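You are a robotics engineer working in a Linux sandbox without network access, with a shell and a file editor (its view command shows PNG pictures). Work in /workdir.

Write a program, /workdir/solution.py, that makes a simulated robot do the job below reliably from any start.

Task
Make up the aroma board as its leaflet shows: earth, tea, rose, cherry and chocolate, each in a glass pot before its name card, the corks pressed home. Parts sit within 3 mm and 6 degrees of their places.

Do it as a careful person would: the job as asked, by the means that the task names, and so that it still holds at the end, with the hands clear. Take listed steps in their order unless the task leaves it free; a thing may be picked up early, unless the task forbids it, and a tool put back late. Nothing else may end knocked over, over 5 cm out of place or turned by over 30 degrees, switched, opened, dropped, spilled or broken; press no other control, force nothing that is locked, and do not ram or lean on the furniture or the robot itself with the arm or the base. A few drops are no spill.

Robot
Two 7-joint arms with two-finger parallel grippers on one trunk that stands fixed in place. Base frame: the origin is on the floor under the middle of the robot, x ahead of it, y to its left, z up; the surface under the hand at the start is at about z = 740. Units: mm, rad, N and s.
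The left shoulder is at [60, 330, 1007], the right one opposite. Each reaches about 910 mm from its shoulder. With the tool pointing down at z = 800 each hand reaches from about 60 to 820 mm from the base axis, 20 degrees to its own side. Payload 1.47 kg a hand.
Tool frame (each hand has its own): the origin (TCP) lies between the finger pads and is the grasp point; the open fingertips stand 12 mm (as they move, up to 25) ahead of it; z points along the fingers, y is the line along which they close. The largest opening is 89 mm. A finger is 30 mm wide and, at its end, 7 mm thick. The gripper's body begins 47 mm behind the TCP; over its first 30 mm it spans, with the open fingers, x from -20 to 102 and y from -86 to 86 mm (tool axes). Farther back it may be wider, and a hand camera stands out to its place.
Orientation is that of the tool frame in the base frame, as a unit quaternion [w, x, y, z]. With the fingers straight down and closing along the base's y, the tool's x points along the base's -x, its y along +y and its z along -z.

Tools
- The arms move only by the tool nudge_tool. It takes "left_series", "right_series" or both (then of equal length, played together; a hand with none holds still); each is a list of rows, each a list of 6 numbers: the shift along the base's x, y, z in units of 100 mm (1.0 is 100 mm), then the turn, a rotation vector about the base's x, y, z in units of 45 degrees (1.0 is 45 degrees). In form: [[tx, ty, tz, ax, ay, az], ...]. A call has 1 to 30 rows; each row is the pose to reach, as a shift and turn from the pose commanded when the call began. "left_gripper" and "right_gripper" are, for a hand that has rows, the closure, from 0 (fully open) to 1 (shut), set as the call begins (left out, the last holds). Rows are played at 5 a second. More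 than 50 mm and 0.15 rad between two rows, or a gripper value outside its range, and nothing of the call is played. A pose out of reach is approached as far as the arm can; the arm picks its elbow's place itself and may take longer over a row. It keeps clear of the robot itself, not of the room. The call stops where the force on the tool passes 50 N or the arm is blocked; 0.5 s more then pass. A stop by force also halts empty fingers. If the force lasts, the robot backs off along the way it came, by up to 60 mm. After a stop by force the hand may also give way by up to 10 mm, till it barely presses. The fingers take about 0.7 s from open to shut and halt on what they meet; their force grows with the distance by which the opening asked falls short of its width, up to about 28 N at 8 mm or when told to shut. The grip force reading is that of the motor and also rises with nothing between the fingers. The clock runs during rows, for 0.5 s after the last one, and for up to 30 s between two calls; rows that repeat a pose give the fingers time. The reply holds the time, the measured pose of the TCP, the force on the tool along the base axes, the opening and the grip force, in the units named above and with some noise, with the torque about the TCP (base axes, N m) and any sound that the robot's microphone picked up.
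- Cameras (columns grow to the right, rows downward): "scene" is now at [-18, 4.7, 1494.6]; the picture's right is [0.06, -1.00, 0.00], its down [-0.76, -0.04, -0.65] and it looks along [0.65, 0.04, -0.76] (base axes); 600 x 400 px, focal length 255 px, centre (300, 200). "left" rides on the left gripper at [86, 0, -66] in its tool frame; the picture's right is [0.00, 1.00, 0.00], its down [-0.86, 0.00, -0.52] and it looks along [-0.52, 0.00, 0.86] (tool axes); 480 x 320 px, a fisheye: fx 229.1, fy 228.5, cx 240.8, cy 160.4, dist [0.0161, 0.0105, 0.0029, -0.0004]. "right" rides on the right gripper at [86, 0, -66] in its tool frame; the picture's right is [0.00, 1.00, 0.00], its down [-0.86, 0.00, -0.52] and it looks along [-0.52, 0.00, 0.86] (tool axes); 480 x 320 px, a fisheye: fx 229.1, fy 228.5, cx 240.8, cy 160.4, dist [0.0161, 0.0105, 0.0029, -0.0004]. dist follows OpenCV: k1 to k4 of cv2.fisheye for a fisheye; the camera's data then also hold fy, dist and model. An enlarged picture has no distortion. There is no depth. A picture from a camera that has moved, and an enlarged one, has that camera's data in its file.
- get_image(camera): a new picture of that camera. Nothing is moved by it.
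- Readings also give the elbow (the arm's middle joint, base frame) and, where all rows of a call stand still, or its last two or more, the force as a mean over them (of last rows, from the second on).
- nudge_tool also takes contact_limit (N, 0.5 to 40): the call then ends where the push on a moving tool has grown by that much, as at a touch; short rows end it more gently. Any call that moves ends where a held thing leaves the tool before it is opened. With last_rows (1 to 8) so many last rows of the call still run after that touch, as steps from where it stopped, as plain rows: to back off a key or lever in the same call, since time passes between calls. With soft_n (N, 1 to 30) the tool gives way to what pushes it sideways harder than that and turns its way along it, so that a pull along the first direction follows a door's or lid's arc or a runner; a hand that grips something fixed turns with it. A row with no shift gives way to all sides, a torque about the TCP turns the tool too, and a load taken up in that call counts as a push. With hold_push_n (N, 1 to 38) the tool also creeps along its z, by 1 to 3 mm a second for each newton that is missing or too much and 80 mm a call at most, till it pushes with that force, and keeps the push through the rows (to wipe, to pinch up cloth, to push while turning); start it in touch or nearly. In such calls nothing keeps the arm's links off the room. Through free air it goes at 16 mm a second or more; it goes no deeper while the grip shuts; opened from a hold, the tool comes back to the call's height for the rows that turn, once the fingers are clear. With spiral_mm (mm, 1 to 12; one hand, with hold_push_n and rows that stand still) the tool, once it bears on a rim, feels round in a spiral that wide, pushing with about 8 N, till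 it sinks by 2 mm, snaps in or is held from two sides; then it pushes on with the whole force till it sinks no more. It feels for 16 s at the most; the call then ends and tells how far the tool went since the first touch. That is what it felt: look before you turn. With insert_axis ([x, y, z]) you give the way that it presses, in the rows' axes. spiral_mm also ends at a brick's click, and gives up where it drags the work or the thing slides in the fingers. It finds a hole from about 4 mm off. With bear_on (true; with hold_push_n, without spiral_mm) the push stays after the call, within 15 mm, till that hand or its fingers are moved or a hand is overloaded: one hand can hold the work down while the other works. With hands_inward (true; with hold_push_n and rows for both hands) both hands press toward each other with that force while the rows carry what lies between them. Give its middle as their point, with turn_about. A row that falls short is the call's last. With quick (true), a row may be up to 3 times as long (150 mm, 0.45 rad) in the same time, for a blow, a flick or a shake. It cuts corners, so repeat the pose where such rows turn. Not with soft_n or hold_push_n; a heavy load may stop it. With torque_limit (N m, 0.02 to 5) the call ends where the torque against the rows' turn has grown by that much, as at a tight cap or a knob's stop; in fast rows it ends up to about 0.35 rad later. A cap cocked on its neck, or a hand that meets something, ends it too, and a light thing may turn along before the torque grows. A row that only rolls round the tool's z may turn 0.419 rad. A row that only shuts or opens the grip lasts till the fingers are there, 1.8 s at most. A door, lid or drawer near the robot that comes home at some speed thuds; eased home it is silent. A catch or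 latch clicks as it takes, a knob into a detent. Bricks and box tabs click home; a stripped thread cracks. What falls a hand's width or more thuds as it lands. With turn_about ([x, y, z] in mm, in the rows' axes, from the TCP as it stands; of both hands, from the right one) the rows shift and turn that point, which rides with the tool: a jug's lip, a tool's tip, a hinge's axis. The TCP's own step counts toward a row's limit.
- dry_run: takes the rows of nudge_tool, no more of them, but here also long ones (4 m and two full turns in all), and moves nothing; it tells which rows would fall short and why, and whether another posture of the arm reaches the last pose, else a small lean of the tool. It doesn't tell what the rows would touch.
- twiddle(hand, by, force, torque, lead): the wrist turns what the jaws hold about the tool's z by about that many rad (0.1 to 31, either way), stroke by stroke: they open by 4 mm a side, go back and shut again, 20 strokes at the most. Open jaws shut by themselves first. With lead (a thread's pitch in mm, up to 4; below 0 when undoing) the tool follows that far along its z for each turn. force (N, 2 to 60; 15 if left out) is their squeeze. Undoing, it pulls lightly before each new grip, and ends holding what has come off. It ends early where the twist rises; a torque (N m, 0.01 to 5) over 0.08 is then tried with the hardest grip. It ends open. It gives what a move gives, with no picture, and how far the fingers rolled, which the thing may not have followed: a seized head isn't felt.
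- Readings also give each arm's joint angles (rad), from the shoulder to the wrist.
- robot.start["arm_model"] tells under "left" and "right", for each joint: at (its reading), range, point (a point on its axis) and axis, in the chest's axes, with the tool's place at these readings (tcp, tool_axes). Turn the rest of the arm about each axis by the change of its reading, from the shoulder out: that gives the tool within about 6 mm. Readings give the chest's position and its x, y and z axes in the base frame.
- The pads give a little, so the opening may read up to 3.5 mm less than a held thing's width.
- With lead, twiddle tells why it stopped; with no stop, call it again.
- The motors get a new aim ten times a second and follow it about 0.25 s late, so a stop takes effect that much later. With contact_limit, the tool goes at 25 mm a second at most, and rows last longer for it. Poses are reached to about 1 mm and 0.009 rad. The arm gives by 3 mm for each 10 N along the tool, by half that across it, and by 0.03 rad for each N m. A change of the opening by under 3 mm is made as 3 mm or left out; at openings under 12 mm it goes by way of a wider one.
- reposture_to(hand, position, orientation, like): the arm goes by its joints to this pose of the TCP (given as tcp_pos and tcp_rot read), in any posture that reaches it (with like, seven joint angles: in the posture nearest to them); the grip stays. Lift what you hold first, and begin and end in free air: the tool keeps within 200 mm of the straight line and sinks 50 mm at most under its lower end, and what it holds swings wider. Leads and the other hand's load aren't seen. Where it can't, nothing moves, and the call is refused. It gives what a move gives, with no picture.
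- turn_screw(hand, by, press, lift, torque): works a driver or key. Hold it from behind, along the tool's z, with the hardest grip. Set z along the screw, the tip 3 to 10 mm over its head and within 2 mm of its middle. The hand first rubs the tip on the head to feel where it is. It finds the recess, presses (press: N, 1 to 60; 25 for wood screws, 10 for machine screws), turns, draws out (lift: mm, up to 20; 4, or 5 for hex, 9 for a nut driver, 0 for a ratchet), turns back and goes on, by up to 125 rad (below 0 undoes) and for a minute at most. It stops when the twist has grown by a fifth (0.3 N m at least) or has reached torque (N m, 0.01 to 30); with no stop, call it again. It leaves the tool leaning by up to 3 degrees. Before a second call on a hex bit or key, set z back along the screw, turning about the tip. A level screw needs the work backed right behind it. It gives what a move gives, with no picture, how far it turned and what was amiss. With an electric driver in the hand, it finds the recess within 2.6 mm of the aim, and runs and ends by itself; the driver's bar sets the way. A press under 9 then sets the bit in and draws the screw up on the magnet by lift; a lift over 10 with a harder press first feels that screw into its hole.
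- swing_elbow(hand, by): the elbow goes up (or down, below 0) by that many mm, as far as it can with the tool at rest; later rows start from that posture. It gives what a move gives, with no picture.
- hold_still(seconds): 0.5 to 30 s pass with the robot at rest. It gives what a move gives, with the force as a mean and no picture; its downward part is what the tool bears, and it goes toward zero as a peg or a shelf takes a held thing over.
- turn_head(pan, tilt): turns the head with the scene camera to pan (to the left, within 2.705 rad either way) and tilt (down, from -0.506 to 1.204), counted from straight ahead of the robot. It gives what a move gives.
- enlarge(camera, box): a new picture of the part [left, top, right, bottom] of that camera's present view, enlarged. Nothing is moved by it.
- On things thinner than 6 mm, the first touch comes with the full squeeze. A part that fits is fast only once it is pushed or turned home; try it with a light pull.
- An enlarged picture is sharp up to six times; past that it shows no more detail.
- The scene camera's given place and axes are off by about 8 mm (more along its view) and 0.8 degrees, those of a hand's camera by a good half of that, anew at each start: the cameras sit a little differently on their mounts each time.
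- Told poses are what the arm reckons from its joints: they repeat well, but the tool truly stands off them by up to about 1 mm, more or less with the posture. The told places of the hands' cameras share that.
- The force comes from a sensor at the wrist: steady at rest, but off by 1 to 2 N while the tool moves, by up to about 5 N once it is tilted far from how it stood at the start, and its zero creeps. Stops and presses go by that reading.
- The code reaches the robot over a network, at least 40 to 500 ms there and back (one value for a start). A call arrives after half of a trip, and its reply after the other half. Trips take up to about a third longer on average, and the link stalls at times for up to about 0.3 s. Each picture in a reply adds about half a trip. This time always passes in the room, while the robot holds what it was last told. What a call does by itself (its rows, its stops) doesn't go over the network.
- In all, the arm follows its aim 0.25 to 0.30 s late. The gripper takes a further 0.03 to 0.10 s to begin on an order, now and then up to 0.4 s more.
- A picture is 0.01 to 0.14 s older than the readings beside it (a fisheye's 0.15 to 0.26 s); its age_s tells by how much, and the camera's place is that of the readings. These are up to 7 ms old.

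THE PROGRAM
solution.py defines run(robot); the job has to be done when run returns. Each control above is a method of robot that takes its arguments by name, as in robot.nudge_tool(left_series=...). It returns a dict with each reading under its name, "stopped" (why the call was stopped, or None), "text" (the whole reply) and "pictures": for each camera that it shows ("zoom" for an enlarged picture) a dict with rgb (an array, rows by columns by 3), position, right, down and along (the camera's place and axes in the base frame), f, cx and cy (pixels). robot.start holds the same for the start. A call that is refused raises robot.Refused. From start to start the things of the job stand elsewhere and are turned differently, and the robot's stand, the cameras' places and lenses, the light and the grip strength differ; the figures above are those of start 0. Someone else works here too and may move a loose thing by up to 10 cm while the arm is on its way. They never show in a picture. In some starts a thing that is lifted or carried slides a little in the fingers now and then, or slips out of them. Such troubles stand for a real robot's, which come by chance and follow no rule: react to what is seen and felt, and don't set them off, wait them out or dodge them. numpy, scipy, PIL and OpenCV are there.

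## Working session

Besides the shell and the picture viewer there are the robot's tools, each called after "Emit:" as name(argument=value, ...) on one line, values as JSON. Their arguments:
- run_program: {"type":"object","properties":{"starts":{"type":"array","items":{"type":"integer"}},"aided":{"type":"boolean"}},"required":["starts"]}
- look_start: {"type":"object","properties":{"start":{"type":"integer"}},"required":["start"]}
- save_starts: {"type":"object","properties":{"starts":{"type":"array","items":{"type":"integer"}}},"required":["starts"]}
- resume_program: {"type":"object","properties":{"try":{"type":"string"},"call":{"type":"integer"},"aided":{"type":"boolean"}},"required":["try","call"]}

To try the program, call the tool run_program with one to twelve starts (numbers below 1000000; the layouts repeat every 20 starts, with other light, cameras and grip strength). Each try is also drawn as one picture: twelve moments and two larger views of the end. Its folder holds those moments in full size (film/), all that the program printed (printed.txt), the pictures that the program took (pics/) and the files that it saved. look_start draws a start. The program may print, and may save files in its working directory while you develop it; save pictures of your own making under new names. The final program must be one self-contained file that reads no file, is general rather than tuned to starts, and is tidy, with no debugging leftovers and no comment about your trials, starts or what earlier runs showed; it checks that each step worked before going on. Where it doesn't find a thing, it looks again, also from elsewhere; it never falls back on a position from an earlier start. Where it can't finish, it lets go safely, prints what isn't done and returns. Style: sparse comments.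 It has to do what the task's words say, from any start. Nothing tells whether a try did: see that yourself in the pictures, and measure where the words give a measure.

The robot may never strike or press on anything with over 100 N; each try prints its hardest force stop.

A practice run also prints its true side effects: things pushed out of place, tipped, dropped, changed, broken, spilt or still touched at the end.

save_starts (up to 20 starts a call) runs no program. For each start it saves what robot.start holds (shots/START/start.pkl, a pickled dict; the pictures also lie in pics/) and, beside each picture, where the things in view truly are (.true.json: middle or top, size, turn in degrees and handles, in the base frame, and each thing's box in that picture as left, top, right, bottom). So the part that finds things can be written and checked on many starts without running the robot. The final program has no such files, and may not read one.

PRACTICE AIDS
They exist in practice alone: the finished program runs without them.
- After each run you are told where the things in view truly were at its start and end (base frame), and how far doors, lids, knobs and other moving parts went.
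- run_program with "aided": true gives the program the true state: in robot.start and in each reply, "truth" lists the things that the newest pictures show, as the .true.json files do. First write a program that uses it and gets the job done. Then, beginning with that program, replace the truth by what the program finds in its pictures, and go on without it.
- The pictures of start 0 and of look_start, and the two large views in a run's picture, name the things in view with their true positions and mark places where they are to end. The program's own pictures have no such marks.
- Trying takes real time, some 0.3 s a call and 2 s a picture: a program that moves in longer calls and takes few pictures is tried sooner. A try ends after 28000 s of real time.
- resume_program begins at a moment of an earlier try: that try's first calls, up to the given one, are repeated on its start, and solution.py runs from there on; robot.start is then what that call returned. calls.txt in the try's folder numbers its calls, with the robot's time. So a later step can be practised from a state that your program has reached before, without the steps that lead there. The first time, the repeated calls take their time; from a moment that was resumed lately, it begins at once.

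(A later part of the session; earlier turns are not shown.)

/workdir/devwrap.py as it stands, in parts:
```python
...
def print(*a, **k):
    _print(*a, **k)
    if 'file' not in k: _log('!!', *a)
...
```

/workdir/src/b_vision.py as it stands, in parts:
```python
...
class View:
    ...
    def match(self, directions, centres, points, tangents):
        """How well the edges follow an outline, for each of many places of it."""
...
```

```bash
cd /workdir && ls runs/011_start0 | head -20 && cut -c1-260 runs/011_start0/log.txt | head -120
```

```text
calls.txt
film
film.png
log.txt
pics
pics.pkl
printed.txt
solution.py
#1 t3.9 l repos reposture<park<prepare<run<run [520.1, 520.7, 1060.5] e[0.1, 0.7, 0.5] F[0.0, 0.4, 0.4] w88.8/0.0 q[-0.4, -0.0, 0.0, 1.8, 0.0, 1.3, -0.0]  
#2 t7.5 r repos reposture<park<prepare<run<run [519.9, -520.9, 1060.3] e[-0.1, -0.9, 0.3] F[-0.2, 0.2, 0.0] w88.8/0.1 q[0.0, -0.0, -0.4, 1.8, -0.0, 1.3, -0.0]  
#3 pic {'camera': 'scene'} head_view<find_site<prepare<run<run
#4 pic {'camera': 'scene', 'box': [180, 121, 415, 278]} head_view<board_view<find_site<prepare<run
#6 t14.7 l nudge move<travel<calibrate [568.8, 189.5, 952.6] e[0.5, -0.7, -0.2] F[0.2, 0.9, 0.8] w88.8/0.0 q[-0.1, -0.0, 0.4, 2.3, -0.2, 0.5, 0.5]  
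#7 pic {'camera': 'left', 'box': [119, 8, 359, 248]} look<calibrate<prepare<run
#9 t17.4 l nudge move<travel<calibrate [577.7, 162.9, 882.9] e[-0.1, 0.6, 0.1] F[0.2, 1.3, 0.0] w88.8/0.0 q[0.0, 0.2, 0.4, 2.1, -0.7, 0.7, 1.5]  
#10 pic {'camera': 'left', 'box': [120, 8, 360, 248]} look<calibrate<prepare<run
#12 t21.3 l nudge move<travel<calibrate [621.4, 195.9, 924.6] e[0.6, 0.3, 0.5] F[0.4, 0.4, 0.2] w88.8/0.1 q[-0.4, 0.4, 0.7, 1.7, -0.3, 1.0, -0.4]  
#13 pic {'camera': 'left', 'box': [120, 8, 360, 248]} look<calibrate<prepare<run
#15 t24.0 l nudge move<travel<calibrate [562.7, 82.6, 871.8] e[-0.2, -0.1, 0.2] F[0.6, 1.1, 1.0] w88.8/0.1 q[0.0, 0.2, 0.4, 2.4, -0.5, -0.0, 0.3]  
#16 pic {'camera': 'left', 'box': [119, 7, 359, 247]} look<calibrate<prepare<run
#18 t27.4 l nudge move<travel<calibrate [493.3, 10.4, 900.8] e[-0.5, -0.4, 0.2] F[0.0, 2.8, 0.3] w88.8/0.0 q[2.2, 0.8, -1.4, 2.3, -0.4, 0.3, 1.6]  
#19 pic {'camera': 'left', 'box': [120, 7, 360, 247]} look<calibrate<prepare<run
#20 t29.2 l nudge travel<calibrate<prepare [493.6, 11.1, 979.1] e[-0.2, 0.3, -0.0] F[0.2, 2.3, 0.7] w88.8/0.0 q[2.3, 0.7, -1.6, 2.3, -0.4, 0.4, 1.5]  
#21 t34.5 l repos reposture<travel<calibrate<prepare [589.4, 253.6, 979.5] e[-0.2, 0.2, 0.4] F[0.7, 0.0, 1.0] w88.8/0.0 q[-1.0, 0.1, 1.0, 2.1, 0.7, 0.8, -1.5]  
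#22 t36.3 l nudge move<travel<calibrate [589.2, 252.7, 870.8] e[-0.4, -0.7, -0.8] F[0.8, 0.1, 1.1] w88.8/0.0 q[-0.9, 0.3, 1.0, 2.2, 0.6, 0.5, -1.5]  
#23 pic {'camera': 'left', 'box': [119, 8, 359, 248]} look<calibrate<prepare<run
  * calibrate [0.3, -5.3, -0.4] [-0.24, -0.28, 0.01] board@[610.9, 50.0, 777.4] rot[-0.0, -0.0, -0.0] s0.92 q0.00
#24 t38.6 l nudge park<prepare<run<run [588.7, 253.4, 967.4] e[-0.9, -0.0, 0.0] F[0.8, 0.2, 0.8] w88.8/0.1 q[-1.0, 0.1, 1.1, 2.1, 0.7, 0.8, -1.5]  
#25 t41.2 l repos reposture<park<prepare<run<run [520.1, 520.6, 1059.7] e[0.1, 0.6, -0.3] F[0.3, 0.4, 0.0] w88.8/0.1 q[-0.8, -0.0, 0.4, 1.8, 0.0, 1.3, -0.1]  
#27 t45.0 r nudge move<travel<calibrate [573.1, -93.6, 951.1] e[0.2, 0.4, 0.1] F[-0.5, -0.4, -0.1] w88.8/0.0 q[0.4, 0.1, 0.1, 2.1, -0.4, 0.6, 0.8]  
#28 pic {'camera': 'right', 'box': [120, 7, 360, 247]} look<calibrate<prepare<run
#30 t47.6 r nudge move<travel<calibrate [582.3, -65.5, 880.9] e[-0.1, 0.6, -0.2] F[-0.4, -0.3, -0.3] w88.8/0.0 q[0.5, 0.4, 0.0, 1.9, -0.6, 0.8, 1.5]  
#31 pic {'camera': 'right', 'box': [120, 7, 360, 247]} look<calibrate<prepare<run
#33 t51.7 r nudge move<travel<calibrate [625.1, -99.3, 922.6] e[-0.3, 0.1, 0.2] F[-0.2, -0.4, -0.3] w88.8/0.1 q[0.1, 0.5, 0.4, 1.6, -0.2, 1.0, -0.3]  
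#34 pic {'camera': 'right', 'box': [120, 7, 360, 247]} look<calibrate<prepare<run
#36 t54.3 r nudge move<travel<calibrate [567.4, 13.4, 869.4] e[-0.2, -0.1, -0.4] F[-0.9, -0.6, -0.7] w88.8/0.2 q[0.5, 0.4, 0.0, 2.2, -0.5, 0.0, 0.5]  
#37 pic {'camera': 'right', 'box': [120, 7, 360, 247]} look<calibrate<prepare<run
#39 t57.1 r nudge move<travel<calibrate [494.2, 49.7, 898.5] e[0.3, -0.3, -0.3] F[-1.1, -0.7, -0.7] w88.8/0.1 q[2.1, 0.8, -1.4, 2.3, -0.5, 0.1, 1.6]  
#40 pic {'camera': 'right', 'box': [119, 8, 359, 248]} look<calibrate<prepare<run
#41 t59.0 r nudge travel<calibrate<prepare [494.0, 49.4, 977.2] e[0.1, -0.6, -0.2] F[-0.9, -0.5, -0.6] w88.8/0.1 q[2.3, 0.6, -1.5, 2.3, -0.5, 0.2, 1.4]  
#42 t63.6 r repos reposture<travel<calibrate<prepare [594.5, -157.3, 977.5] e[0.2, -0.0, 0.1] F[-0.7, 0.5, -0.6] w88.8/0.1 q[-0.7, 0.1, 0.9, 2.1, 0.6, 0.6, -1.3]  
#43 t65.4 r nudge move<travel<calibrate [594.0, -157.0, 869.5] e[-0.3, 0.3, -0.3] F[0.0, -0.3, -0.9] w88.8/0.0 q[-0.6, 0.4, 0.9, 2.2, 0.6, 0.3, -1.4]  
#44 pic {'camera': 'right', 'box': [120, 7, 360, 247]} look<calibrate<prepare<run
  * calibrate [1.6, 4.2, -5.1] [-0.21, 0.04, -0.44] board@[609.4, 49.7, 777.5] rot[-0.0, -0.0, 0.1] s0.88 q0.00
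#45 t67.7 r nudge park<prepare<run<run [594.5, -157.9, 967.6] e[0.2, -0.6, 0.1] F[-0.3, -0.8, -0.6] w88.8/0.0 q[-0.7, 0.1, 0.9, 2.1, 0.6, 0.6, -1.3]  
#46 t70.2 r repos reposture<park<prepare<run<run [519.3, -520.2, 1060.1] e[-0.7, -0.2, 0.1] F[-0.2, 0.0, -0.1] w88.8/0.2 q[-0.9, -0.0, 0.5, 1.8, 0.0, 1.3, -0.0]  
#47 pic {'camera': 'scene', 'box': [320, 158, 500, 278]} head_view<survey<run<run<<module>
#48 pic {'camera': 'scene', 'box': [206, 155, 380, 271]} head_view<survey<run<run<<module>
#49 pic {'camera': 'scene', 'box': [105, 152, 274, 265]} head_view<survey<run<run<<module>
  * keep_best 
      card:cherry@[754.6, -30.6, 790.2] rot[-0.8, -0.3, -0.9] s0.83 q0.96
      card:earth@[754.4, 50.0, 790.2] rot[0.4, 0.2, 0.6] s0.73 q0.94
      card:chocolate@[756.4, 129.9, 790.1] rot[0.6, -2.8, 2.0] s0.85 q0.92
      card:tea@[754.7, -110.5, 790.2] rot[-0.7, 0.0, -2.1] s0.80 q0.89
      card:rose@[754.6, 209.6, 790.2] rot[0.2, -0.5, 0.9] s0.91 q0.79
      pot@[492.5, 109.7, 776.1] rot[0.2, -1.2, 0.0] s0.92 q1.02
      pot@[595.1, 335.8, 775.9] rot[-0.5, 1.9, -0.0] s1.00 q1.00
      pot@[507.8, 407.2, 776.0] rot[-1.0, -0.7, -0.0] s0.98 q0.92
      pot@[677.5, 405.5, 776.1] rot[-1.2, -0.3, -0.0] s0.96 q0.83
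      pot@[806.7, 316.2, 765.8] rot[-0.6, 1.0, 0.0] s0.94 q0.74
      aroma:cherry@[416.1, 234.8, 751.5] rot[0.0, 0.0, 0.0] s1.00 q0.95 k0.98
      aroma:tea@[490.2, 324.5, 761.5] rot[-0.0, 0.0, 0.0] s1.00 q0.82 k1.12
      aroma:earth@[509.0, 13.9, 761.6] rot[0.0, -0.0, 0.0] s1.00 q0.77 k1.08
      aroma:chocolate@[460.0, -32.2, 751.5] rot[-0.0, 0.0, -0.0] s0.91 q0.72 k1.06
      aroma:rose@[518.5, -130.2, 761.6] rot[0.0, -0.0, 0.0] s1.00 q0.72 k1.03
      cork@[628.2, -205.5, 761.6] rot[0.5, 1.3, -0.0] s1.00 q1.01
      cork@[486.0, -283.9, 761.8] rot[0.7, 1.3, 0.0] s1.00 q0.99
      cork@[737.8, -176.5, 761.7] rot[0.2, 1.3, 0.0] s1.00 q0.99
      cork@[727.1, -293.8, 761.6] rot[0.6, 1.0, 0.0] s1.00 q0.99
      cork@[541.9, -365.2, 752.1] rot[0.3, -0.5, -0.0] s0.94 q0.84
  * choose ==== card 0 card:earth@[754.4, 50.0, 790.2] rot[0.4, 0.2, 0.6] s0.73 q0.94 left cost1.3 aside=False
#51 t79.7 l nudge move<travel<spot [641.1, 49.6, 873.2] e[0.1, -0.4, -0.2] F[0.1, 2.1, 0.8] w88.8/0.0 q[-0.2, 0.6, 0.8, 2.0, -2.0, 0.7, 2.1]  
#52 pic {'camera': 'left', 'box': [109, 0, 369, 260]} look<spot<fetch
  * spot card:earth@[753.6, 50.1, 789.1] rot[0.0, -1.5, 0.1] s0.92 q0.83 TRUE d[-2.4, 0.1, -0.9] tilt0 yaw-90.0
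#54 t82.8 l nudge move<travel<fetch [753.3, 49.9, 884.6] e[0.5, -0.1, -0.2] F[0.2, 1.6, 1.0] w75.9/0.1 q[-0.1, 0.9, 0.9, 1.4, -1.4, 0.8, 1.2]  
#55 pic {'camera': 'left', 'box': [129, 100, 349, 320]} look<confirm<fetch
  * confirm card:earth@[756.7, 49.8, 791.3] rot[0.1, 0.8, 0.1] s0.92 q0.83 TRUE d[0.7, -0.2, 1.3] tilt0 yaw-90.0
#56 t84.7 l nudge move<fetch<place [757.7, 49.2, 866.5] e[0.2, -0.4, -0.4] F[0.7, 1.4, 1.1] w63.9/0.0 q[-0.1, 1.0, 0.9, 1.4, -1.4, 0.8, 1.2]  
#57 t87.5 l nudge feel<fetch<place [757.2, 49.3, 828.6] e[-0.3, -0.4, -0.3] F[0.5, 1.6, 1.0] w63.9/0.0 q[-0.1, 1.0, 0.8, 1.4, -1.4, 0.8, 1.2]  
#58 t89.3 l nudge set_opening<grip<fetch [757.3, 49.4, 829.1] e[-0.2, -0.3, 0.2] F[0.3, 1.4, 0.9] w50.1/16.4 q[-0.1, 1.0, 0.8, 1.4, -1.4, 0.8, 1.2]  
#59 t90.7 l nudge move<fetch<place [757.6, 49.7, 848.9] e[0.1, 0.1, -0.0] F[0.4, 1.4, 0.7] w50.1/16.6 q[-0.1, 1.0, 0.8, 1.4, -1.4, 0.8, 1.2]  
  * fetch cost0.8 width50.0 head0 load card:earth@[-21.7, -0.0, 31.0] rot[-171.7, -0.0, -54.1] s0.92 q0.83
#61 t94.0 l nudge move<travel<deliver<place [630.8, 193.7, 867.8] e[0.2, -0.0, 0.4] F[0.3, 1.3, 0.6] w50.1/16.3 q[-0.7, 0.5, 1.0, 2.1, -1.4, 0.4, 1.4]  
#62 pic {'camera': 'left', 'box': [105, 24, 375, 294]} look<deliver<place<run<run
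  * find_seat [665.7, 193.6, 801.5] board@[610.9, 49.5, 777.5] rot[-0.0, -0.0, 0.1] s0.97 q0.00
  * check_load card:earth@[-21.5, 0.7, 31.7] rot[171.8, -0.0, 53.7] s0.91 q0.83 TRUE d[1.2, -1.1, 0.5] tilt1 yaw-90.0
#63 t96.0 l nudge move<hover<insert<deliver [665.5, 194.2, 861.5] e[0.2, -0.1, -0.3] F[0.3, 1.4, 0.7] w50.1/16.7 q[-0.6, 0.6, 0.9, 2.0, -1.4, 0.5, 1.3]  
#64 pic {'camera': 'left', 'box': [141, 120, 341, 320]} look<hover<insert<deliver<place
  * check_load card:earth@[-21.5, 0.3, 31.6] rot[171.8, -0.1, 53.6] s0.88 q0.83 TRUE d[1.9, -0.1, 1.2] tilt1 yaw-90.0
#65 t97.6 l nudge move<settle<insert<deliver [665.2, 194.2, 859.2] e[-0.2, 0.3, 0.4] F[0.2, 1.3, 1.0] w50.1/16.8 q[-0.6, 0.6, 0.9, 2.0, -1.5, 0.5, 1.3]  
#66 t99.7 l nudge feel<insert<deliver<place [665.6, 193.6, 841.2] e[0.2, -0.3, 5.4] F[0.6, 1.6, 1.3] w50.1/16.4 q[-0.6, 0.6, 0.9, 2.0, -1.5, 0.5, 1.4] stopped in row 6 (left hand): the force on the tool changed by as much as was asked; the commanded pose now l
#67 t101.2 l nudge set_opening<deliver<place<run [665.6, 193.6, 841.2] e[0.2, -0.3, 0.1] F[0.3, 1.5, 0.9] w57.9/0.1 q[-0.6, 0.6, 0.9, 2.0, -1.5, 0.5, 1.4]  
#68 t102.8 l nudge move<deliver<place<run [664.8, 194.2, 881.0] e[-0.6, 0.3, -0.1] F[0.3, 1.6, 0.7] w57.9/0.1 q[-0.7, 0.6, 0.9, 2.0, -1.4, 0.5, 1.2]  
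#69 pic {'camera': 'left', 'box': [140, 113, 340, 313]} look<inspect<place<run
  * inspect card:earth@[665.5, 193.5, 803.8] rot[0.8, 1.4, -0.1] s0.89 q0.00 off[-0.2, -0.2, 2.3] TRUE d[1.5, -0.5, 1.8] tilt0 yaw-90.0
  * choose ==== card 1 card:tea@[754.7, -110.5, 790.2] rot[-0.7, 0.0, -2.1] s0.80 q0.89 right cost3.9 aside=False
#70 t104.6 l nudge park<travel<spot [665.8, 194.4, 967.7] e[0.4, 0.5, 0.2] F[0.6, 1.5, 1.1] w57.9/0.1 q[-0.8, 0.4, 1.1, 2.0, -1.0, 0.6, 1.0]  
#71 t106.9 l repos reposture<park<travel<spot [520.1, 520.6, 1060.6] e[0.1, 0.6, 0.6] F[0.5, 0.4, 0.7] w57.9/0.0 q[-0.5, -0.0, 0.1, 1.8, 0.0, 1.3, -0.0]  
#73 t111.3 r nudge move<travel<spot [640.6, -109.8, 873.0] e[-0.7, 0.7, -0.4] F[-0.8, -0.6, -0.2] w88.8/0.0 q[-0.4, 0.5, 0.9, 2.1, -2.1, 0.7, 2.1]  
#74 pic {'camera': 'right', 'box': [110, 0, 370, 260]} look<spot<fetch
  * spot card:tea@[753.1, -110.2, 791.5] rot[-0.1, 1.0, 0.1] s0.98 q0.90 TRUE d[-2.9, -0.2, 1.5] tilt0 yaw-90.0
#76 t114.4 r nudge move<travel<fetch [754.1, -109.7, 887.6] e[0.2, 0.3, 0.4] F[-0.5, -0.8, -1.0] w75.9/0.1 q[-0.3, 0.9, 0.9, 1.5, -1.3, 0.8, 1.1]  
#77 pic {'camera': 'right', 'box': [130, 100, 350, 320]} look<confirm<fetch
  * confirm card:tea@[755.1, -109.6, 791.2] rot[-0.1, 0.8, -0.0] s0.98 q0.90 TRUE d[-0.9, 0.4, 1.2] tilt0 yaw-90.0
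#78 t116.3 r nudge move<fetch<place [755.4, -109.5, 866.8] e[-0.4, 0.1, -0.1] F[-0.8, -0.3, -0.2] w63.9/0.1 q[-0.3, 0.9, 0.9, 1.5, -1.4, 0.7, 1.1]  
#79 t119.0 r nudge feel<fetch<place [755.1, -108.5, 828.5] e[-0.7, 1.1, -0.4] F[-0.7, -0.6, -0.2] w63.9/0.1 q[-0.3, 1.0, 0.8, 1.5, -1.4, 0.7, 1.2]  
#80 t120.7 r nudge set_opening<grip<fetch [755.4, -108.9, 828.8] e[-0.4, 0.7, -0.1] F[-0.6, -0.1, -0.4] w50.1/18.7 q[-0.3, 1.0, 0.8, 1.5, -1.4, 0.7, 1.2]  
#81 t122.6 r nudge move<fetch<place [755.4, -109.4, 848.8] e[-0.4, 0.2, -0.1] F[-0.7, -0.4, -0.8] w50.1/15.7 q[-0.3, 0.9, 0.8, 1.5, -1.4, 0.7, 1.2]  
  * fetch cost3.9 width50.0 head-0 load card:tea@[-21.4, 0.0, 30.9] rot[-171.7, -0.0, -54.1] s0.98 q0.90
#83 t126.9 r nudge move<travel<deliver<place [631.7, 121.4, 866.6] e[-0.3, -0.2, -0.5] F[-0.6, -0.3, -0.3] w50.1/15.4 q[0.2, 0.9, 0.9, 1.4, -1.4, 1.0, 1.5]  
#84 pic {'camera': 'right', 'box': [105, 24, 375, 294]} look<deliver<place<run<run
  * find_seat [664.4, 122.1, 801.7] board@[609.5, 50.0, 777.7] rot[-0.0, -0.0, 0.1] s0.96 q0.00
  * check_load card:tea@[-21.9, 0.1, 32.7] rot[171.6, -0.3, 54.1] s0.91 q0.90 TRUE d[-0.3, -0.7, -0.8] tilt1 yaw-90.0
#85 t128.9 r nudge move<hover<insert<deliver [663.5, 121.9, 863.5] e[-0.1, -0.3, 0.4] F[-0.5, -0.3, -0.5] w50.1/15.3 q[0.2, 1.0, 0.8, 1.3, -1.4, 1.0, 1.4]  
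#86 pic {'camera': 'right', 'box': [140, 120, 340, 320]} look<hover<insert<deliver<place
  * check_load card:tea@[-22.1, 0.4, 32.7] rot[171.6, -0.7, 54.2] s0.92 q0.90 TRUE d[0.3, -0.5, -1.0] tilt1 yaw-90.0
#87 t130.5 r nudge move<settle<insert<deliver [663.4, 122.9, 860.3] e[-0.3, 0.5, 0.0] F[-0.5, -0.5, -0.5] w50.1/15.0 q[0.2, 1.0, 0.8, 1.3, -1.4, 1.0, 1.4]  
#88 t131.7 r nudge move<settle<insert<deliver [663.4, 121.8, 860.1] e[-0.5, -0.2, -0.2] F[-0.5, -0.6, -0.6] w50.1/16.0 q[0.2, 1.0, 0.8, 1.3, -1.4, 1.0, 1.4]  
#89 t132.8 r nudge move<settle<insert<deliver [663.2, 122.9, 860.2] e[-0.9, 0.5, -0.1] F[-0.5, -0.3, -0.4] w50.1/15.6 q[0.2, 1.0, 0.8, 1.3, -1.4, 1.0, 1.4]  
#90 t134.0 r nudge move<settle<insert<deliver [664.1, 121.9, 860.1] e[-0.3, -0.1, -0.2] F[-0.6, -0.2, -0.6] w50.1/15.7 q[0.2, 1.0, 0.8, 1.3, -1.4, 1.0, 1.4]  
#91 t136.2 r nudge feel<insert<deliver<place [664.1, 122.8, 840.9] e[-0.3, 0.8, 3.6] F[-0.3, -0.4, 0.4] w50.1/15.6 q[0.2, 1.0, 0.8, 1.3, -1.4, 1.0, 1.4] stopped in row 6 (right hand): the force on the tool changed by as much as was asked; the commanded pose no
#92 t137.8 r nudge set_opening<deliver<place<run [664.1, 122.8, 840.9] e[-0.3, 0.8, 0.1] F[-0.8, -0.3, 0.1] w57.9/0.0 q[0.2, 1.0, 0.8, 1.3, -1.4, 1.0, 1.4]  
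#93 t139.4 r nudge move<deliver<place<run [664.0, 122.7, 881.3] e[-0.4, 0.7, 0.5] F[-0.8, -0.8, -0.1] w57.9/0.0 q[0.2, 1.0, 0.8, 1.2, -1.4, 1.0, 1.4]  
#94 pic {'camera': 'right', 'box': [140, 115, 340, 315]} look<inspect<place<run
  * inspect card:tea@[663.4, 121.9, 803.3] rot[-0.7, -1.3, 0.3] s0.83 q0.00 off[-1.0, -0.2, 1.6] TRUE d[-0.6, -1.1, 1.3] tilt2 yaw-90.0
  * choose ==== card 2 card:rose@[754.6, 209.6, 790.2] rot[0.2, -0.5, 0.9] s0.91 q0.79 left cost3.4 aside=False
#95 t141.4 r nudge park<travel<spot [664.0, 122.4, 967.9] e[-0.4, 0.4, 0.2] F[-0.6, -0.3, -0.4] w57.9/0.1 q[0.2, 0.9, 0.9, 1.2, -1.3, 1.1, 1.3]  
#96 t143.8 r repos reposture<park<travel<spot [519.7, -520.4, 1059.8] e[-0.3, -0.4, -0.2] F[-0.2, -0.3, 0.0] w57.9/0.0 q[-0.4, -0.0, 0.0, 1.8, 0.0, 1.3, -0.0]  
```

View /workdir/runs/011_start1/film.png

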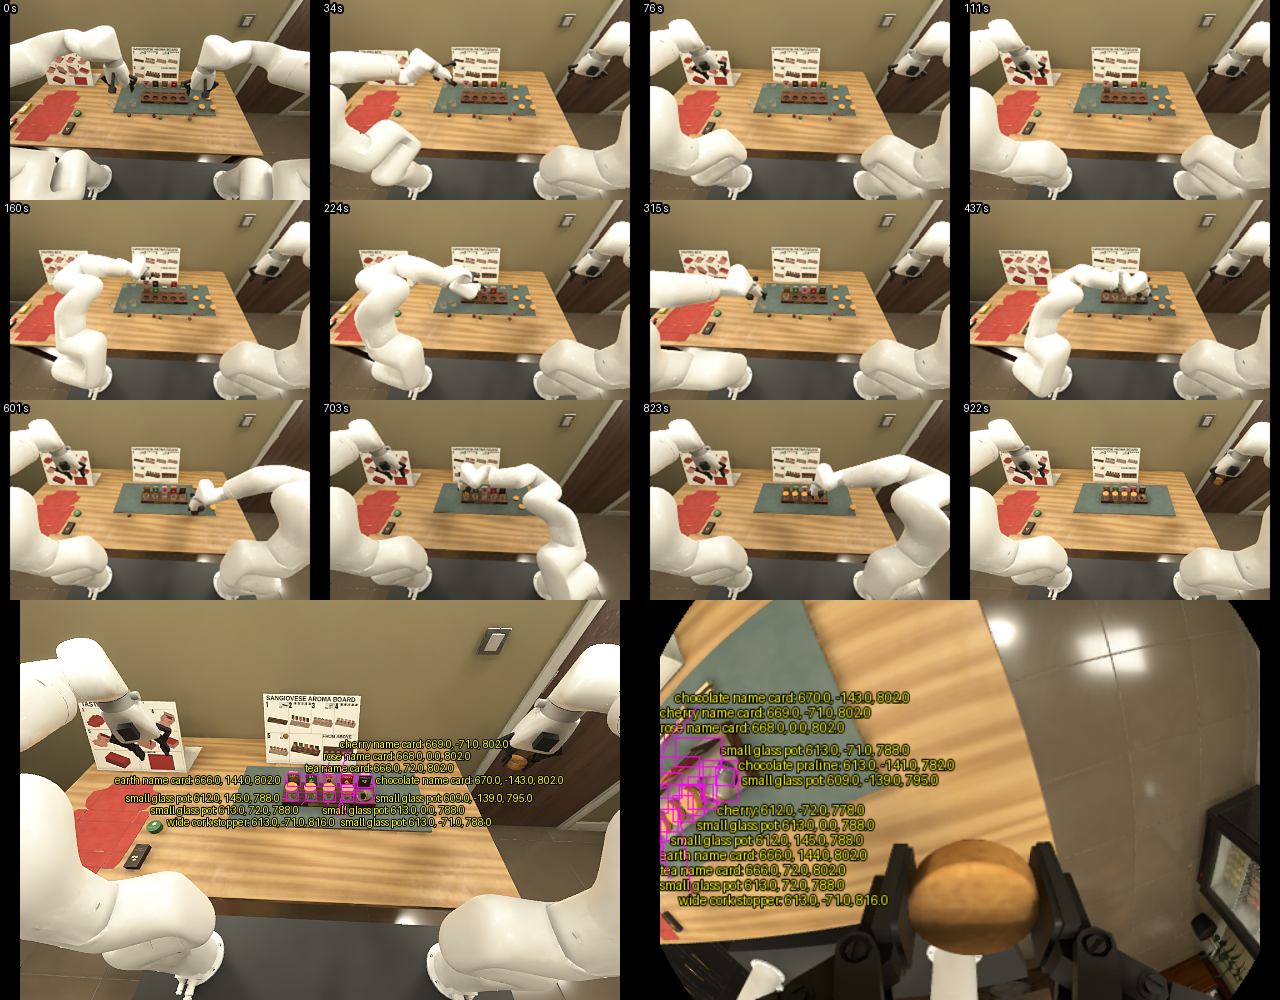

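```bash
cd /workdir && cat > lg.py <<'EOF'
import sys,re
run,a,b=sys.argv[1],int(sys.argv[2]),int(sys.argv[3])
n=0
for l in open(f'/workdir/runs/{run}/log.txt'):
    m=re.match(r'#(\d+)',l)
    if m: n=int(m[1])
    if a<=n<=b:
        l=l.rstrip()
        l=re.sub(r'<run|<<module>|<place','',l).replace(', ',',').replace(' nudge ',' ').replace('the force on the tool changed by as much as was asked','TOUCH')
        l=re.sub(r'; the commanded.*','',l)
        if 'q' not in sys.argv[4:]: l=re.sub(r' q\[.*?\]','',l)
        l=re.sub(r"\{'camera': ?'(\w+)',?(.*?)\}",r'\1',l)
        if 's' in sys.argv[4:] and l.startswith('#') and 'stopped' not in l and 'REFUSED' not in l and ' dry' not in l: continue
        print((f'[{n}]' if 's' in sys.argv[4:] and not l.startswith('#') else '')+l[:230])
EOF
python lg.py 011_start0 97 200
```

```text
#98 t147.6 l move<travel<spot [641.2,209.1,873.3] e[-0.1,-0.5,-0.1] F[0.1,2.2,1.1] w88.8/0.1
#99 pic left look<spot<fetch
  * spot card:rose@[760.0,209.2,790.8] rot[-0.2,-1.3,0.0] s0.77 q0.81 TRUE d[4.0,-0.8,0.8] tilt0 yaw-90.0
#100 t150.0 l travel<fetch [641.3,209.4,977.7] e[0.0,-0.2,-0.0] F[-0.1,2.5,1.1] w88.8/0.0
#101 t152.4 l repos reposture<travel<fetch [759.4,209.2,977.1] e[0.1,-0.2,-0.6] F[0.4,1.4,0.8] w88.8/0.0
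#102 t154.1 l move<travel<fetch [759.0,209.7,885.6] e[-0.3,0.3,-0.9] F[0.3,1.3,0.9] w75.9/0.0
#103 pic left look<confirm<fetch
  * confirm card:rose@[756.5,209.7,790.6] rot[0.1,1.3,0.0] s0.77 q0.81 TRUE d[0.5,-0.3,0.6] tilt0 yaw-90.0
#104 t155.9 l move<fetch [757.1,209.6,866.4] e[-0.5,0.1,0.1] F[0.2,1.1,0.9] w63.9/0.0
#105 t158.7 l feel<fetch [757.5,210.1,828.0] e[-0.1,0.5,-0.3] F[0.5,1.0,0.9] w63.9/0.1
#106 t160.4 l set_opening<grip<fetch [757.5,210.0,828.4] e[-0.1,0.4,0.1] F[0.1,1.2,1.1] w50.1/18.2
#107 t161.8 l move<fetch [757.2,209.7,848.3] e[-0.4,0.1,0.0] F[0.2,1.2,0.8] w50.1/18.3
  * fetch cost3.4 width50.0 head0 load card:rose@[-19.0,0.0,32.7] rot[-173.9,-0.0,-46.6] s0.77 q0.81
#109 t165.9 l move<travel<deliver [630.6,49.9,867.6] e[-0.4,-0.2,0.0] F[0.2,1.1,0.6] w50.1/18.5
#110 pic left look<deliver
  * find_seat [665.9,49.6,801.7] board@[610.9,49.6,777.7] rot[-0.0,-0.0,0.0] s0.89 q0.00
  * check_load card:rose@[-18.5,0.6,33.4] rot[173.9,-0.3,45.8] s0.94 q0.81 TRUE d[1.3,-0.8,0.5] tilt1 yaw-90.0
#111 t167.9 l move<hover<insert<deliver [666.0,50.3,861.3] e[0.4,0.2,-0.5] F[0.0,1.3,0.8] w50.1/18.7
#112 pic left look<hover<insert<deliver
  * check_load card:rose@[-18.2,0.4,33.2] rot[173.9,-0.0,45.7] s0.88 q0.81 TRUE d[1.6,-0.9,0.4] tilt1 yaw-90.0
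#113 t169.6 l move<settle<insert<deliver [665.8,50.1,858.3] e[0.3,0.2,-0.3] F[0.2,1.2,1.0] w50.1/18.4
#114 t171.6 l feel<insert<deliver [665.5,49.3,840.6] e[0.0,-0.6,5.0] F[0.7,1.3,1.5] w50.1/18.3 stopped in row 6 (left hand): TOUCH
#115 t173.2 l set_opening<deliver [665.5,50.4,840.4] e[0.0,0.5,-0.2] F[0.2,1.3,1.0] w57.9/0.3
#116 t174.8 l move<deliver [665.0,50.2,881.0] e[-0.5,0.3,0.4] F[0.3,1.3,0.8] w57.9/0.0
#117 pic left look<inspect
  * inspect None
!! rose card: the card is not seated
#118 t176.2 l recover [666.1,50.1,887.3] e[0.6,0.2,-0.4] F[0.3,1.2,0.9] w57.9/0.0
#119 t177.2 r recover [520.0,-520.0,1059.9] e[0.0,0.0,-0.1] F[-0.3,-0.3,-0.3] w57.9/0.1
  * choose ==== card 2 none
#120 t178.5 l park<survey [665.8,49.8,967.5] e[0.3,-0.1,-0.2] F[0.5,1.4,0.7] w57.9/0.1
#121 t181.4 l repos reposture<park<survey [520.1,519.3,1060.2] e[0.1,-0.7,0.2] F[0.2,0.4,0.6] w57.9/0.0
#122 pic scene head_view<survey
#123 pic scene head_view<survey
#124 pic scene head_view<survey
  * keep_best
      card:cherry@[754.5,-30.6,790.3] rot[-0.7,-0.3,-0.9] s0.85 q0.96
      card:chocolate@[759.9,130.5,789.8] rot[1.0,-0.2,2.4] s0.60 q0.78
      card:rose@[657.0,49.0,817.6] rot[0.1,-1.8,13.4] s0.74 q0.61
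      pot@[492.3,109.7,776.2] rot[0.4,-1.1,0.1] s0.92 q1.02
      pot@[595.1,336.0,775.9] rot[-0.8,1.8,0.0] s1.00 q0.99
      pot@[507.7,407.0,776.1] rot[-1.1,-0.7,0.0] s0.96 q0.92
      pot@[677.3,405.4,776.2] rot[-1.2,-0.2,-0.0] s0.96 q0.83
      pot@[806.5,316.2,766.0] rot[-0.5,1.1,0.0] s0.92 q0.74
      aroma:cherry@[416.0,234.8,751.7] rot[0.0,0.0,0.0] s1.00 q0.94 k0.98
      aroma:tea@[490.1,324.4,761.6] rot[-0.0,0.0,0.0] s1.00 q0.83 k1.12
      aroma:earth@[508.9,13.8,761.7] rot[0.0,-0.0,0.0] s1.00 q0.76 k1.08
      aroma:rose@[518.4,-130.1,761.7] rot[0.0,-0.0,0.0] s1.00 q0.72 k1.03
      aroma:chocolate@[457.7,-32.4,751.6] rot[-0.0,0.0,-0.0] s0.91 q0.68 k1.00
      cork@[628.1,-205.5,761.7] rot[0.5,1.3,0.0] s1.00 q1.01
      cork@[485.8,-283.9,761.9] rot[0.7,1.4,-0.0] s1.00 q1.00
      cork@[737.6,-176.5,761.8] rot[0.2,1.3,0.0] s1.00 q1.00
      cork@[726.9,-293.8,761.7] rot[0.5,1.0,-0.0] s1.00 q0.99
      cork@[541.4,-365.1,752.0] rot[0.7,0.5,0.0] s1.00 q0.84
  * choose ==== card 2 card:rose@[657.0,49.0,817.6] rot[0.1,-1.8,13.4] s0.74 q0.61 left cost4.4 aside=False
#126 t191.1 l move<travel<spot [548.1,20.7,901.0] e[0.6,1.0,0.2] F[0.2,2.4,0.8] w88.8/0.1
#127 pic left look<spot<fetch
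  * spot card:rose@[663.8,48.8,817.4] rot[0.3,-1.6,0.3] s0.81 q0.58 TRUE d[-2.2,-1.2,15.4] tilt2 yaw-90.0
#129 t194.4 l move<travel<fetch [663.3,48.9,913.3] e[0.3,0.7,0.2] F[0.4,1.2,0.9] w75.9/0.1
#130 pic left look<confirm<fetch
  * confirm card:rose@[669.1,49.0,817.8] rot[0.1,5.8,0.1] s0.81 q0.58 TRUE d[3.1,-1.0,15.8] tilt2 yaw-90.0
#132 t196.5 l move<travel<fetch [672.9,49.0,912.8] e[-0.1,0.1,-0.5] F[0.4,0.8,0.8] w57.9/0.0
#133 t197.9 l move<fetch [673.0,49.3,893.0] e[-0.0,0.4,-0.3] F[0.3,0.9,1.0] w57.9/0.0
#134 t200.7 l feel<fetch [673.3,49.3,855.2] e[0.3,0.4,-0.1] F[0.4,0.9,1.1] w57.9/0.0
#135 t202.5 l set_opening<grip<fetch [673.3,48.9,855.2] e[0.3,-0.0,-0.1] F[0.5,0.7,1.0] w50.1/16.5
#136 t203.9 l move<fetch [673.1,49.8,875.4] e[0.1,0.9,0.1] F[0.6,0.7,0.6] w50.1/17.1
  * fetch cost7.2 width50.0 head0 load card:rose@[-16.3,-0.0,33.9] rot[-175.7,-0.0,-39.0] s0.81 q0.58
#138 t205.6 l move<travel<deliver [632.8,49.5,869.7] e[0.0,-0.1,2.4] F[0.6,0.2,4.3] w50.1/17.1
#139 pic left look<deliver
  * find_seat [665.9,49.6,801.6] board@[610.9,49.6,777.6] rot[-0.0,-0.0,0.0] s0.97 q0.00
  * check_load card:rose@[-14.7,0.1,47.8] rot[178.8,-0.2,20.2] s0.91 q0.58 TRUE d[2.8,-0.7,3.2] tilt14 yaw-90.0
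#140 t207.6 l move<hover<insert<deliver [669.3,49.9,873.6] e[-0.2,0.3,0.1] F[0.3,0.7,0.9] w50.1/16.6
#141 pic left look<hover<insert<deliver
  * check_load card:rose@[-15.5,0.0,48.4] rot[-178.8,-0.7,-20.3] s0.77 q0.58 TRUE d[3.2,-0.2,2.0] tilt0 yaw-90.0
#142 t209.2 l move<settle<insert<deliver [670.2,49.8,871.8] e[0.1,0.0,0.5] F[0.2,0.5,0.8] w50.1/16.2
#143 t210.4 l feel<insert<deliver [670.7,49.6,870.1] e[0.6,-0.2,21.8] F[0.2,0.3,1.0] w50.1/16.8 stopped in row 2 (left hand): TOUCH
#144 t211.6 l move<insert<deliver [670.7,50.2,874.3] e[0.6,0.4,0.2] F[0.1,0.6,0.5] w50.1/16.4
#145 t213.0 l move<settle<insert<deliver [670.3,51.2,871.6] e[0.2,0.5,0.3] F[0.1,0.2,0.7] w50.1/15.9
#146 t214.2 l move<settle<insert<deliver [670.3,51.2,871.6] e[0.3,0.9,0.3] F[0.3,0.4,0.7] w50.1/16.7
#147 t215.3 l move<settle<insert<deliver [670.3,51.2,871.6] e[0.4,1.2,0.3] F[0.3,0.3,0.4] w50.1/16.3
#148 t216.5 l move<settle<insert<deliver [670.2,50.3,871.3] e[0.5,0.6,0.0] F[0.1,0.4,0.6] w50.1/16.7
#149 t217.8 l feel<insert<deliver [670.6,50.3,870.3] e[0.9,0.6,22.0] F[0.5,0.5,0.8] w50.1/16.4 stopped in row 3 (left hand): TOUCH
#150 t219.0 l move<insert<deliver [669.5,49.9,874.1] e[-0.2,0.2,-0.3] F[0.4,0.3,0.7] w50.1/16.8
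#151 t220.2 l move<settle<insert<deliver [670.6,49.2,871.0] e[0.5,0.3,-0.3] F[0.3,0.3,0.6] w50.1/16.8
#152 t221.4 l move<settle<insert<deliver [669.5,49.1,871.1] e[-0.3,0.5,-0.2] F[0.5,0.5,0.7] w50.1/16.4
#153 t222.6 l move<settle<insert<deliver [670.6,49.3,870.8] e[0.4,0.8,-0.5] F[0.2,0.3,0.6] w50.1/16.5
#154 t223.8 l move<settle<insert<deliver [670.6,49.2,870.9] e[0.7,1.0,-0.4] F[0.1,0.3,0.5] w50.1/16.2
#155 t225.0 l feel<insert<deliver [669.7,49.0,870.1] e[-0.2,0.8,21.8] F[0.3,0.5,1.1] w50.1/17.1 stopped in row 3 (left hand): TOUCH
#156 t226.3 l move<insert<deliver [669.9,49.1,874.2] e[0.0,0.9,0.1] F[0.3,0.4,0.7] w50.1/16.4
#157 t227.5 l move<settle<insert<deliver [670.9,50.1,870.9] e[-0.1,0.3,-0.4] F[0.5,0.5,0.5] w50.1/16.7
#158 t228.8 l feel<insert<deliver [671.2,50.2,869.9] e[0.2,0.4,21.6] F[0.2,0.4,0.8] w50.1/16.7 stopped in row 3 (left hand): TOUCH
#159 t229.9 l move<insert<deliver [671.1,50.4,874.1] e[0.1,0.6,0.3] F[0.3,0.6,0.7] w50.1/15.9
#160 t231.1 l move<settle<insert<deliver [669.0,50.1,872.0] e[-0.2,0.3,0.7] F[0.0,0.7,0.6] w50.1/16.8
#161 t232.3 l move<settle<insert<deliver [669.0,50.0,872.0] e[-0.3,0.5,0.7] F[0.1,0.4,0.7] w50.1/16.6
#162 t233.6 l feel<insert<deliver [669.3,50.2,869.7] e[-0.0,0.7,21.4] F[0.1,0.4,0.8] w50.1/16.7 stopped in row 3 (left hand): TOUCH
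#163 t234.7 l move<insert<deliver [669.3,50.5,874.2] e[-0.0,1.0,0.4] F[0.2,0.4,0.6] w50.1/16.6
#164 t235.9 l move<settle<insert<deliver [671.2,51.6,871.9] e[0.2,0.9,0.6] F[0.1,0.2,0.8] w50.1/15.8
#165 t237.1 l move<settle<insert<deliver [671.3,50.5,871.1] e[0.4,0.4,-0.2] F[0.2,0.3,0.7] w50.1/16.8
#166 t238.4 l feel<insert<deliver [671.9,50.5,870.0] e[1.0,0.4,21.7] F[0.5,0.6,1.1] w50.1/16.3 stopped in row 3 (left hand): TOUCH
#167 t239.6 l move<insert<deliver [670.7,50.5,873.8] e[-0.2,0.4,-0.3] F[0.3,0.5,0.6] w50.1/16.7
#168 t240.8 l move<settle<insert<deliver [669.6,49.3,871.4] e[0.4,0.4,0.1] F[0.6,0.3,0.5] w50.1/16.9
#169 t242.0 l move<settle<insert<deliver [669.6,49.3,871.5] e[0.6,0.7,0.2] F[0.2,0.3,0.5] w50.1/16.7
#170 t243.2 l move<settle<insert<deliver [669.6,49.3,871.5] e[0.9,1.0,0.2] F[0.5,0.5,0.6] w50.1/16.9
#171 t244.4 l move<settle<insert<deliver [668.4,49.1,871.6] e[-0.1,1.1,0.3] F[0.5,0.2,0.8] w50.1/17.0
#172 t245.7 l feel<insert<deliver [668.6,47.9,869.7] e[0.1,-0.1,21.4] F[0.4,0.3,1.3] w50.1/16.8 stopped in row 3 (left hand): TOUCH
#173 t246.9 l move<insert<deliver [668.6,48.9,873.6] e[0.1,0.9,-0.2] F[0.3,0.5,0.7] w50.1/16.6
#174 t248.1 l move<settle<insert<deliver [670.9,49.3,871.2] e[-0.1,0.4,-0.1] F[0.2,0.2,0.8] w50.1/16.7
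#175 t249.3 l move<settle<insert<deliver [670.9,49.4,871.5] e[-0.2,0.8,0.2] F[0.4,0.1,0.7] w50.1/16.5
#176 t250.5 l move<settle<insert<deliver [671.2,48.5,871.4] e[0.1,0.2,0.1] F[0.2,0.6,0.5] w50.1/16.7
#177 t251.6 l move<settle<insert<deliver [671.2,48.6,871.4] e[0.2,0.1,0.1] F[0.3,0.6,0.6] w50.1/16.4
#178 t252.9 l feel<insert<deliver [671.1,49.0,869.6] e[0.1,0.5,21.3] F[0.4,0.2,1.2] w50.1/16.8 stopped in row 3 (left hand): TOUCH
#179 t254.1 l move<insert<deliver [671.2,49.4,873.9] e[0.2,0.9,0.4] F[0.2,0.3,0.8] w50.1/16.8
#180 t255.3 l move<settle<insert<deliver [669.7,51.2,871.2] e[0.5,0.5,-0.1] F[0.2,0.6,0.7] w50.1/16.6
#181 t256.5 l move<settle<insert<deliver [669.7,51.1,871.2] e[0.8,0.8,-0.1] F[0.2,0.6,0.9] w50.1/16.2
#182 t257.7 l move<settle<insert<deliver [668.7,50.1,871.3] e[0.1,0.0,0.0] F[0.3,0.8,0.8] w50.1/16.9
#183 t259.0 l move<settle<insert<deliver [669.5,50.9,871.1] e[0.6,0.5,-0.2] F[0.1,0.5,0.8] w50.1/16.4
#184 t260.3 l feel<insert<deliver [670.1,51.1,869.7] e[1.2,0.7,21.4] F[0.2,0.7,1.2] w50.1/17.6 stopped in row 3 (left hand): TOUCH
#185 t261.5 l move<insert<deliver [669.5,51.1,873.8] e[0.6,0.7,0.0] F[0.2,0.6,0.6] w50.1/16.5
#186 t262.9 l move<hover<insert<deliver [670.7,50.3,873.7] e[0.6,0.5,-0.6] F[0.3,0.6,0.7] w50.1/16.6
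#187 pic left look<hover<insert<deliver
  * check_load card:rose@[-17.4,0.4,50.8] rot[-179.2,-0.7,-16.0] s0.86 q0.58 TRUE d[4.4,-0.1,-1.8] tilt3 yaw-90.0
#188 t264.7 l move<hover<insert<deliver [673.8,50.6,876.3] e[-0.1,0.4,-0.5] F[0.3,0.4,0.6] w50.1/16.9
#189 pic left look<hover<insert<deliver
  * check_load card:rose@[-18.3,0.3,50.3] rot[179.0,0.5,19.2] s0.92 q0.58 TRUE d[2.8,-0.8,-1.5] tilt6 yaw-90.0
#190 t266.3 l move<settle<insert<deliver [673.0,52.8,873.0] e[-0.1,1.1,-0.7] F[0.3,0.4,0.7] w50.1/16.5
#191 t267.5 l move<settle<insert<deliver [673.6,51.8,872.9] e[0.5,0.7,-0.8] F[0.3,0.3,0.6] w50.1/17.1
#192 t268.7 l move<settle<insert<deliver [673.5,51.7,873.0] e[0.7,0.7,-0.7] F[0.2,0.6,0.7] w50.1/16.9
#193 t269.9 l move<settle<insert<deliver [672.4,51.7,872.9] e[-0.1,0.7,-0.8] F[0.4,0.5,0.6] w50.1/16.8
#194 t271.3 l feel<insert<deliver [672.7,51.9,869.2] e[0.2,0.9,18.5] F[0.1,0.4,1.1] w50.1/16.2 stopped in row 3 (left hand): TOUCH
#195 t272.5 l move<insert<deliver [672.6,51.8,873.3] e[0.1,0.8,0.1] F[0.1,0.7,0.4] w50.1/16.1
#196 t273.7 l move<settle<insert<deliver [673.2,48.7,873.7] e[0.1,0.6,0.0] F[0.1,0.5,0.6] w50.1/16.7
#197 t274.9 l move<settle<insert<deliver [673.2,48.6,873.7] e[0.2,0.8,0.0] F[0.3,0.6,0.7] w50.1/16.5
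#198 t276.1 l move<settle<insert<deliver [673.2,48.6,873.7] e[0.3,1.1,0.0] F[0.4,0.7,0.6] w50.1/15.9
#199 t277.2 l move<settle<insert<deliver [673.2,47.8,873.4] e[0.4,0.6,-0.3] F[0.2,0.7,0.7] w50.1/16.7
#200 t278.6 l feel<insert<deliver [673.2,47.9,869.2] e[0.4,0.7,18.5] F[0.4,0.3,1.3] w50.1/16.5 stopped in row 3 (left hand): TOUCH
```

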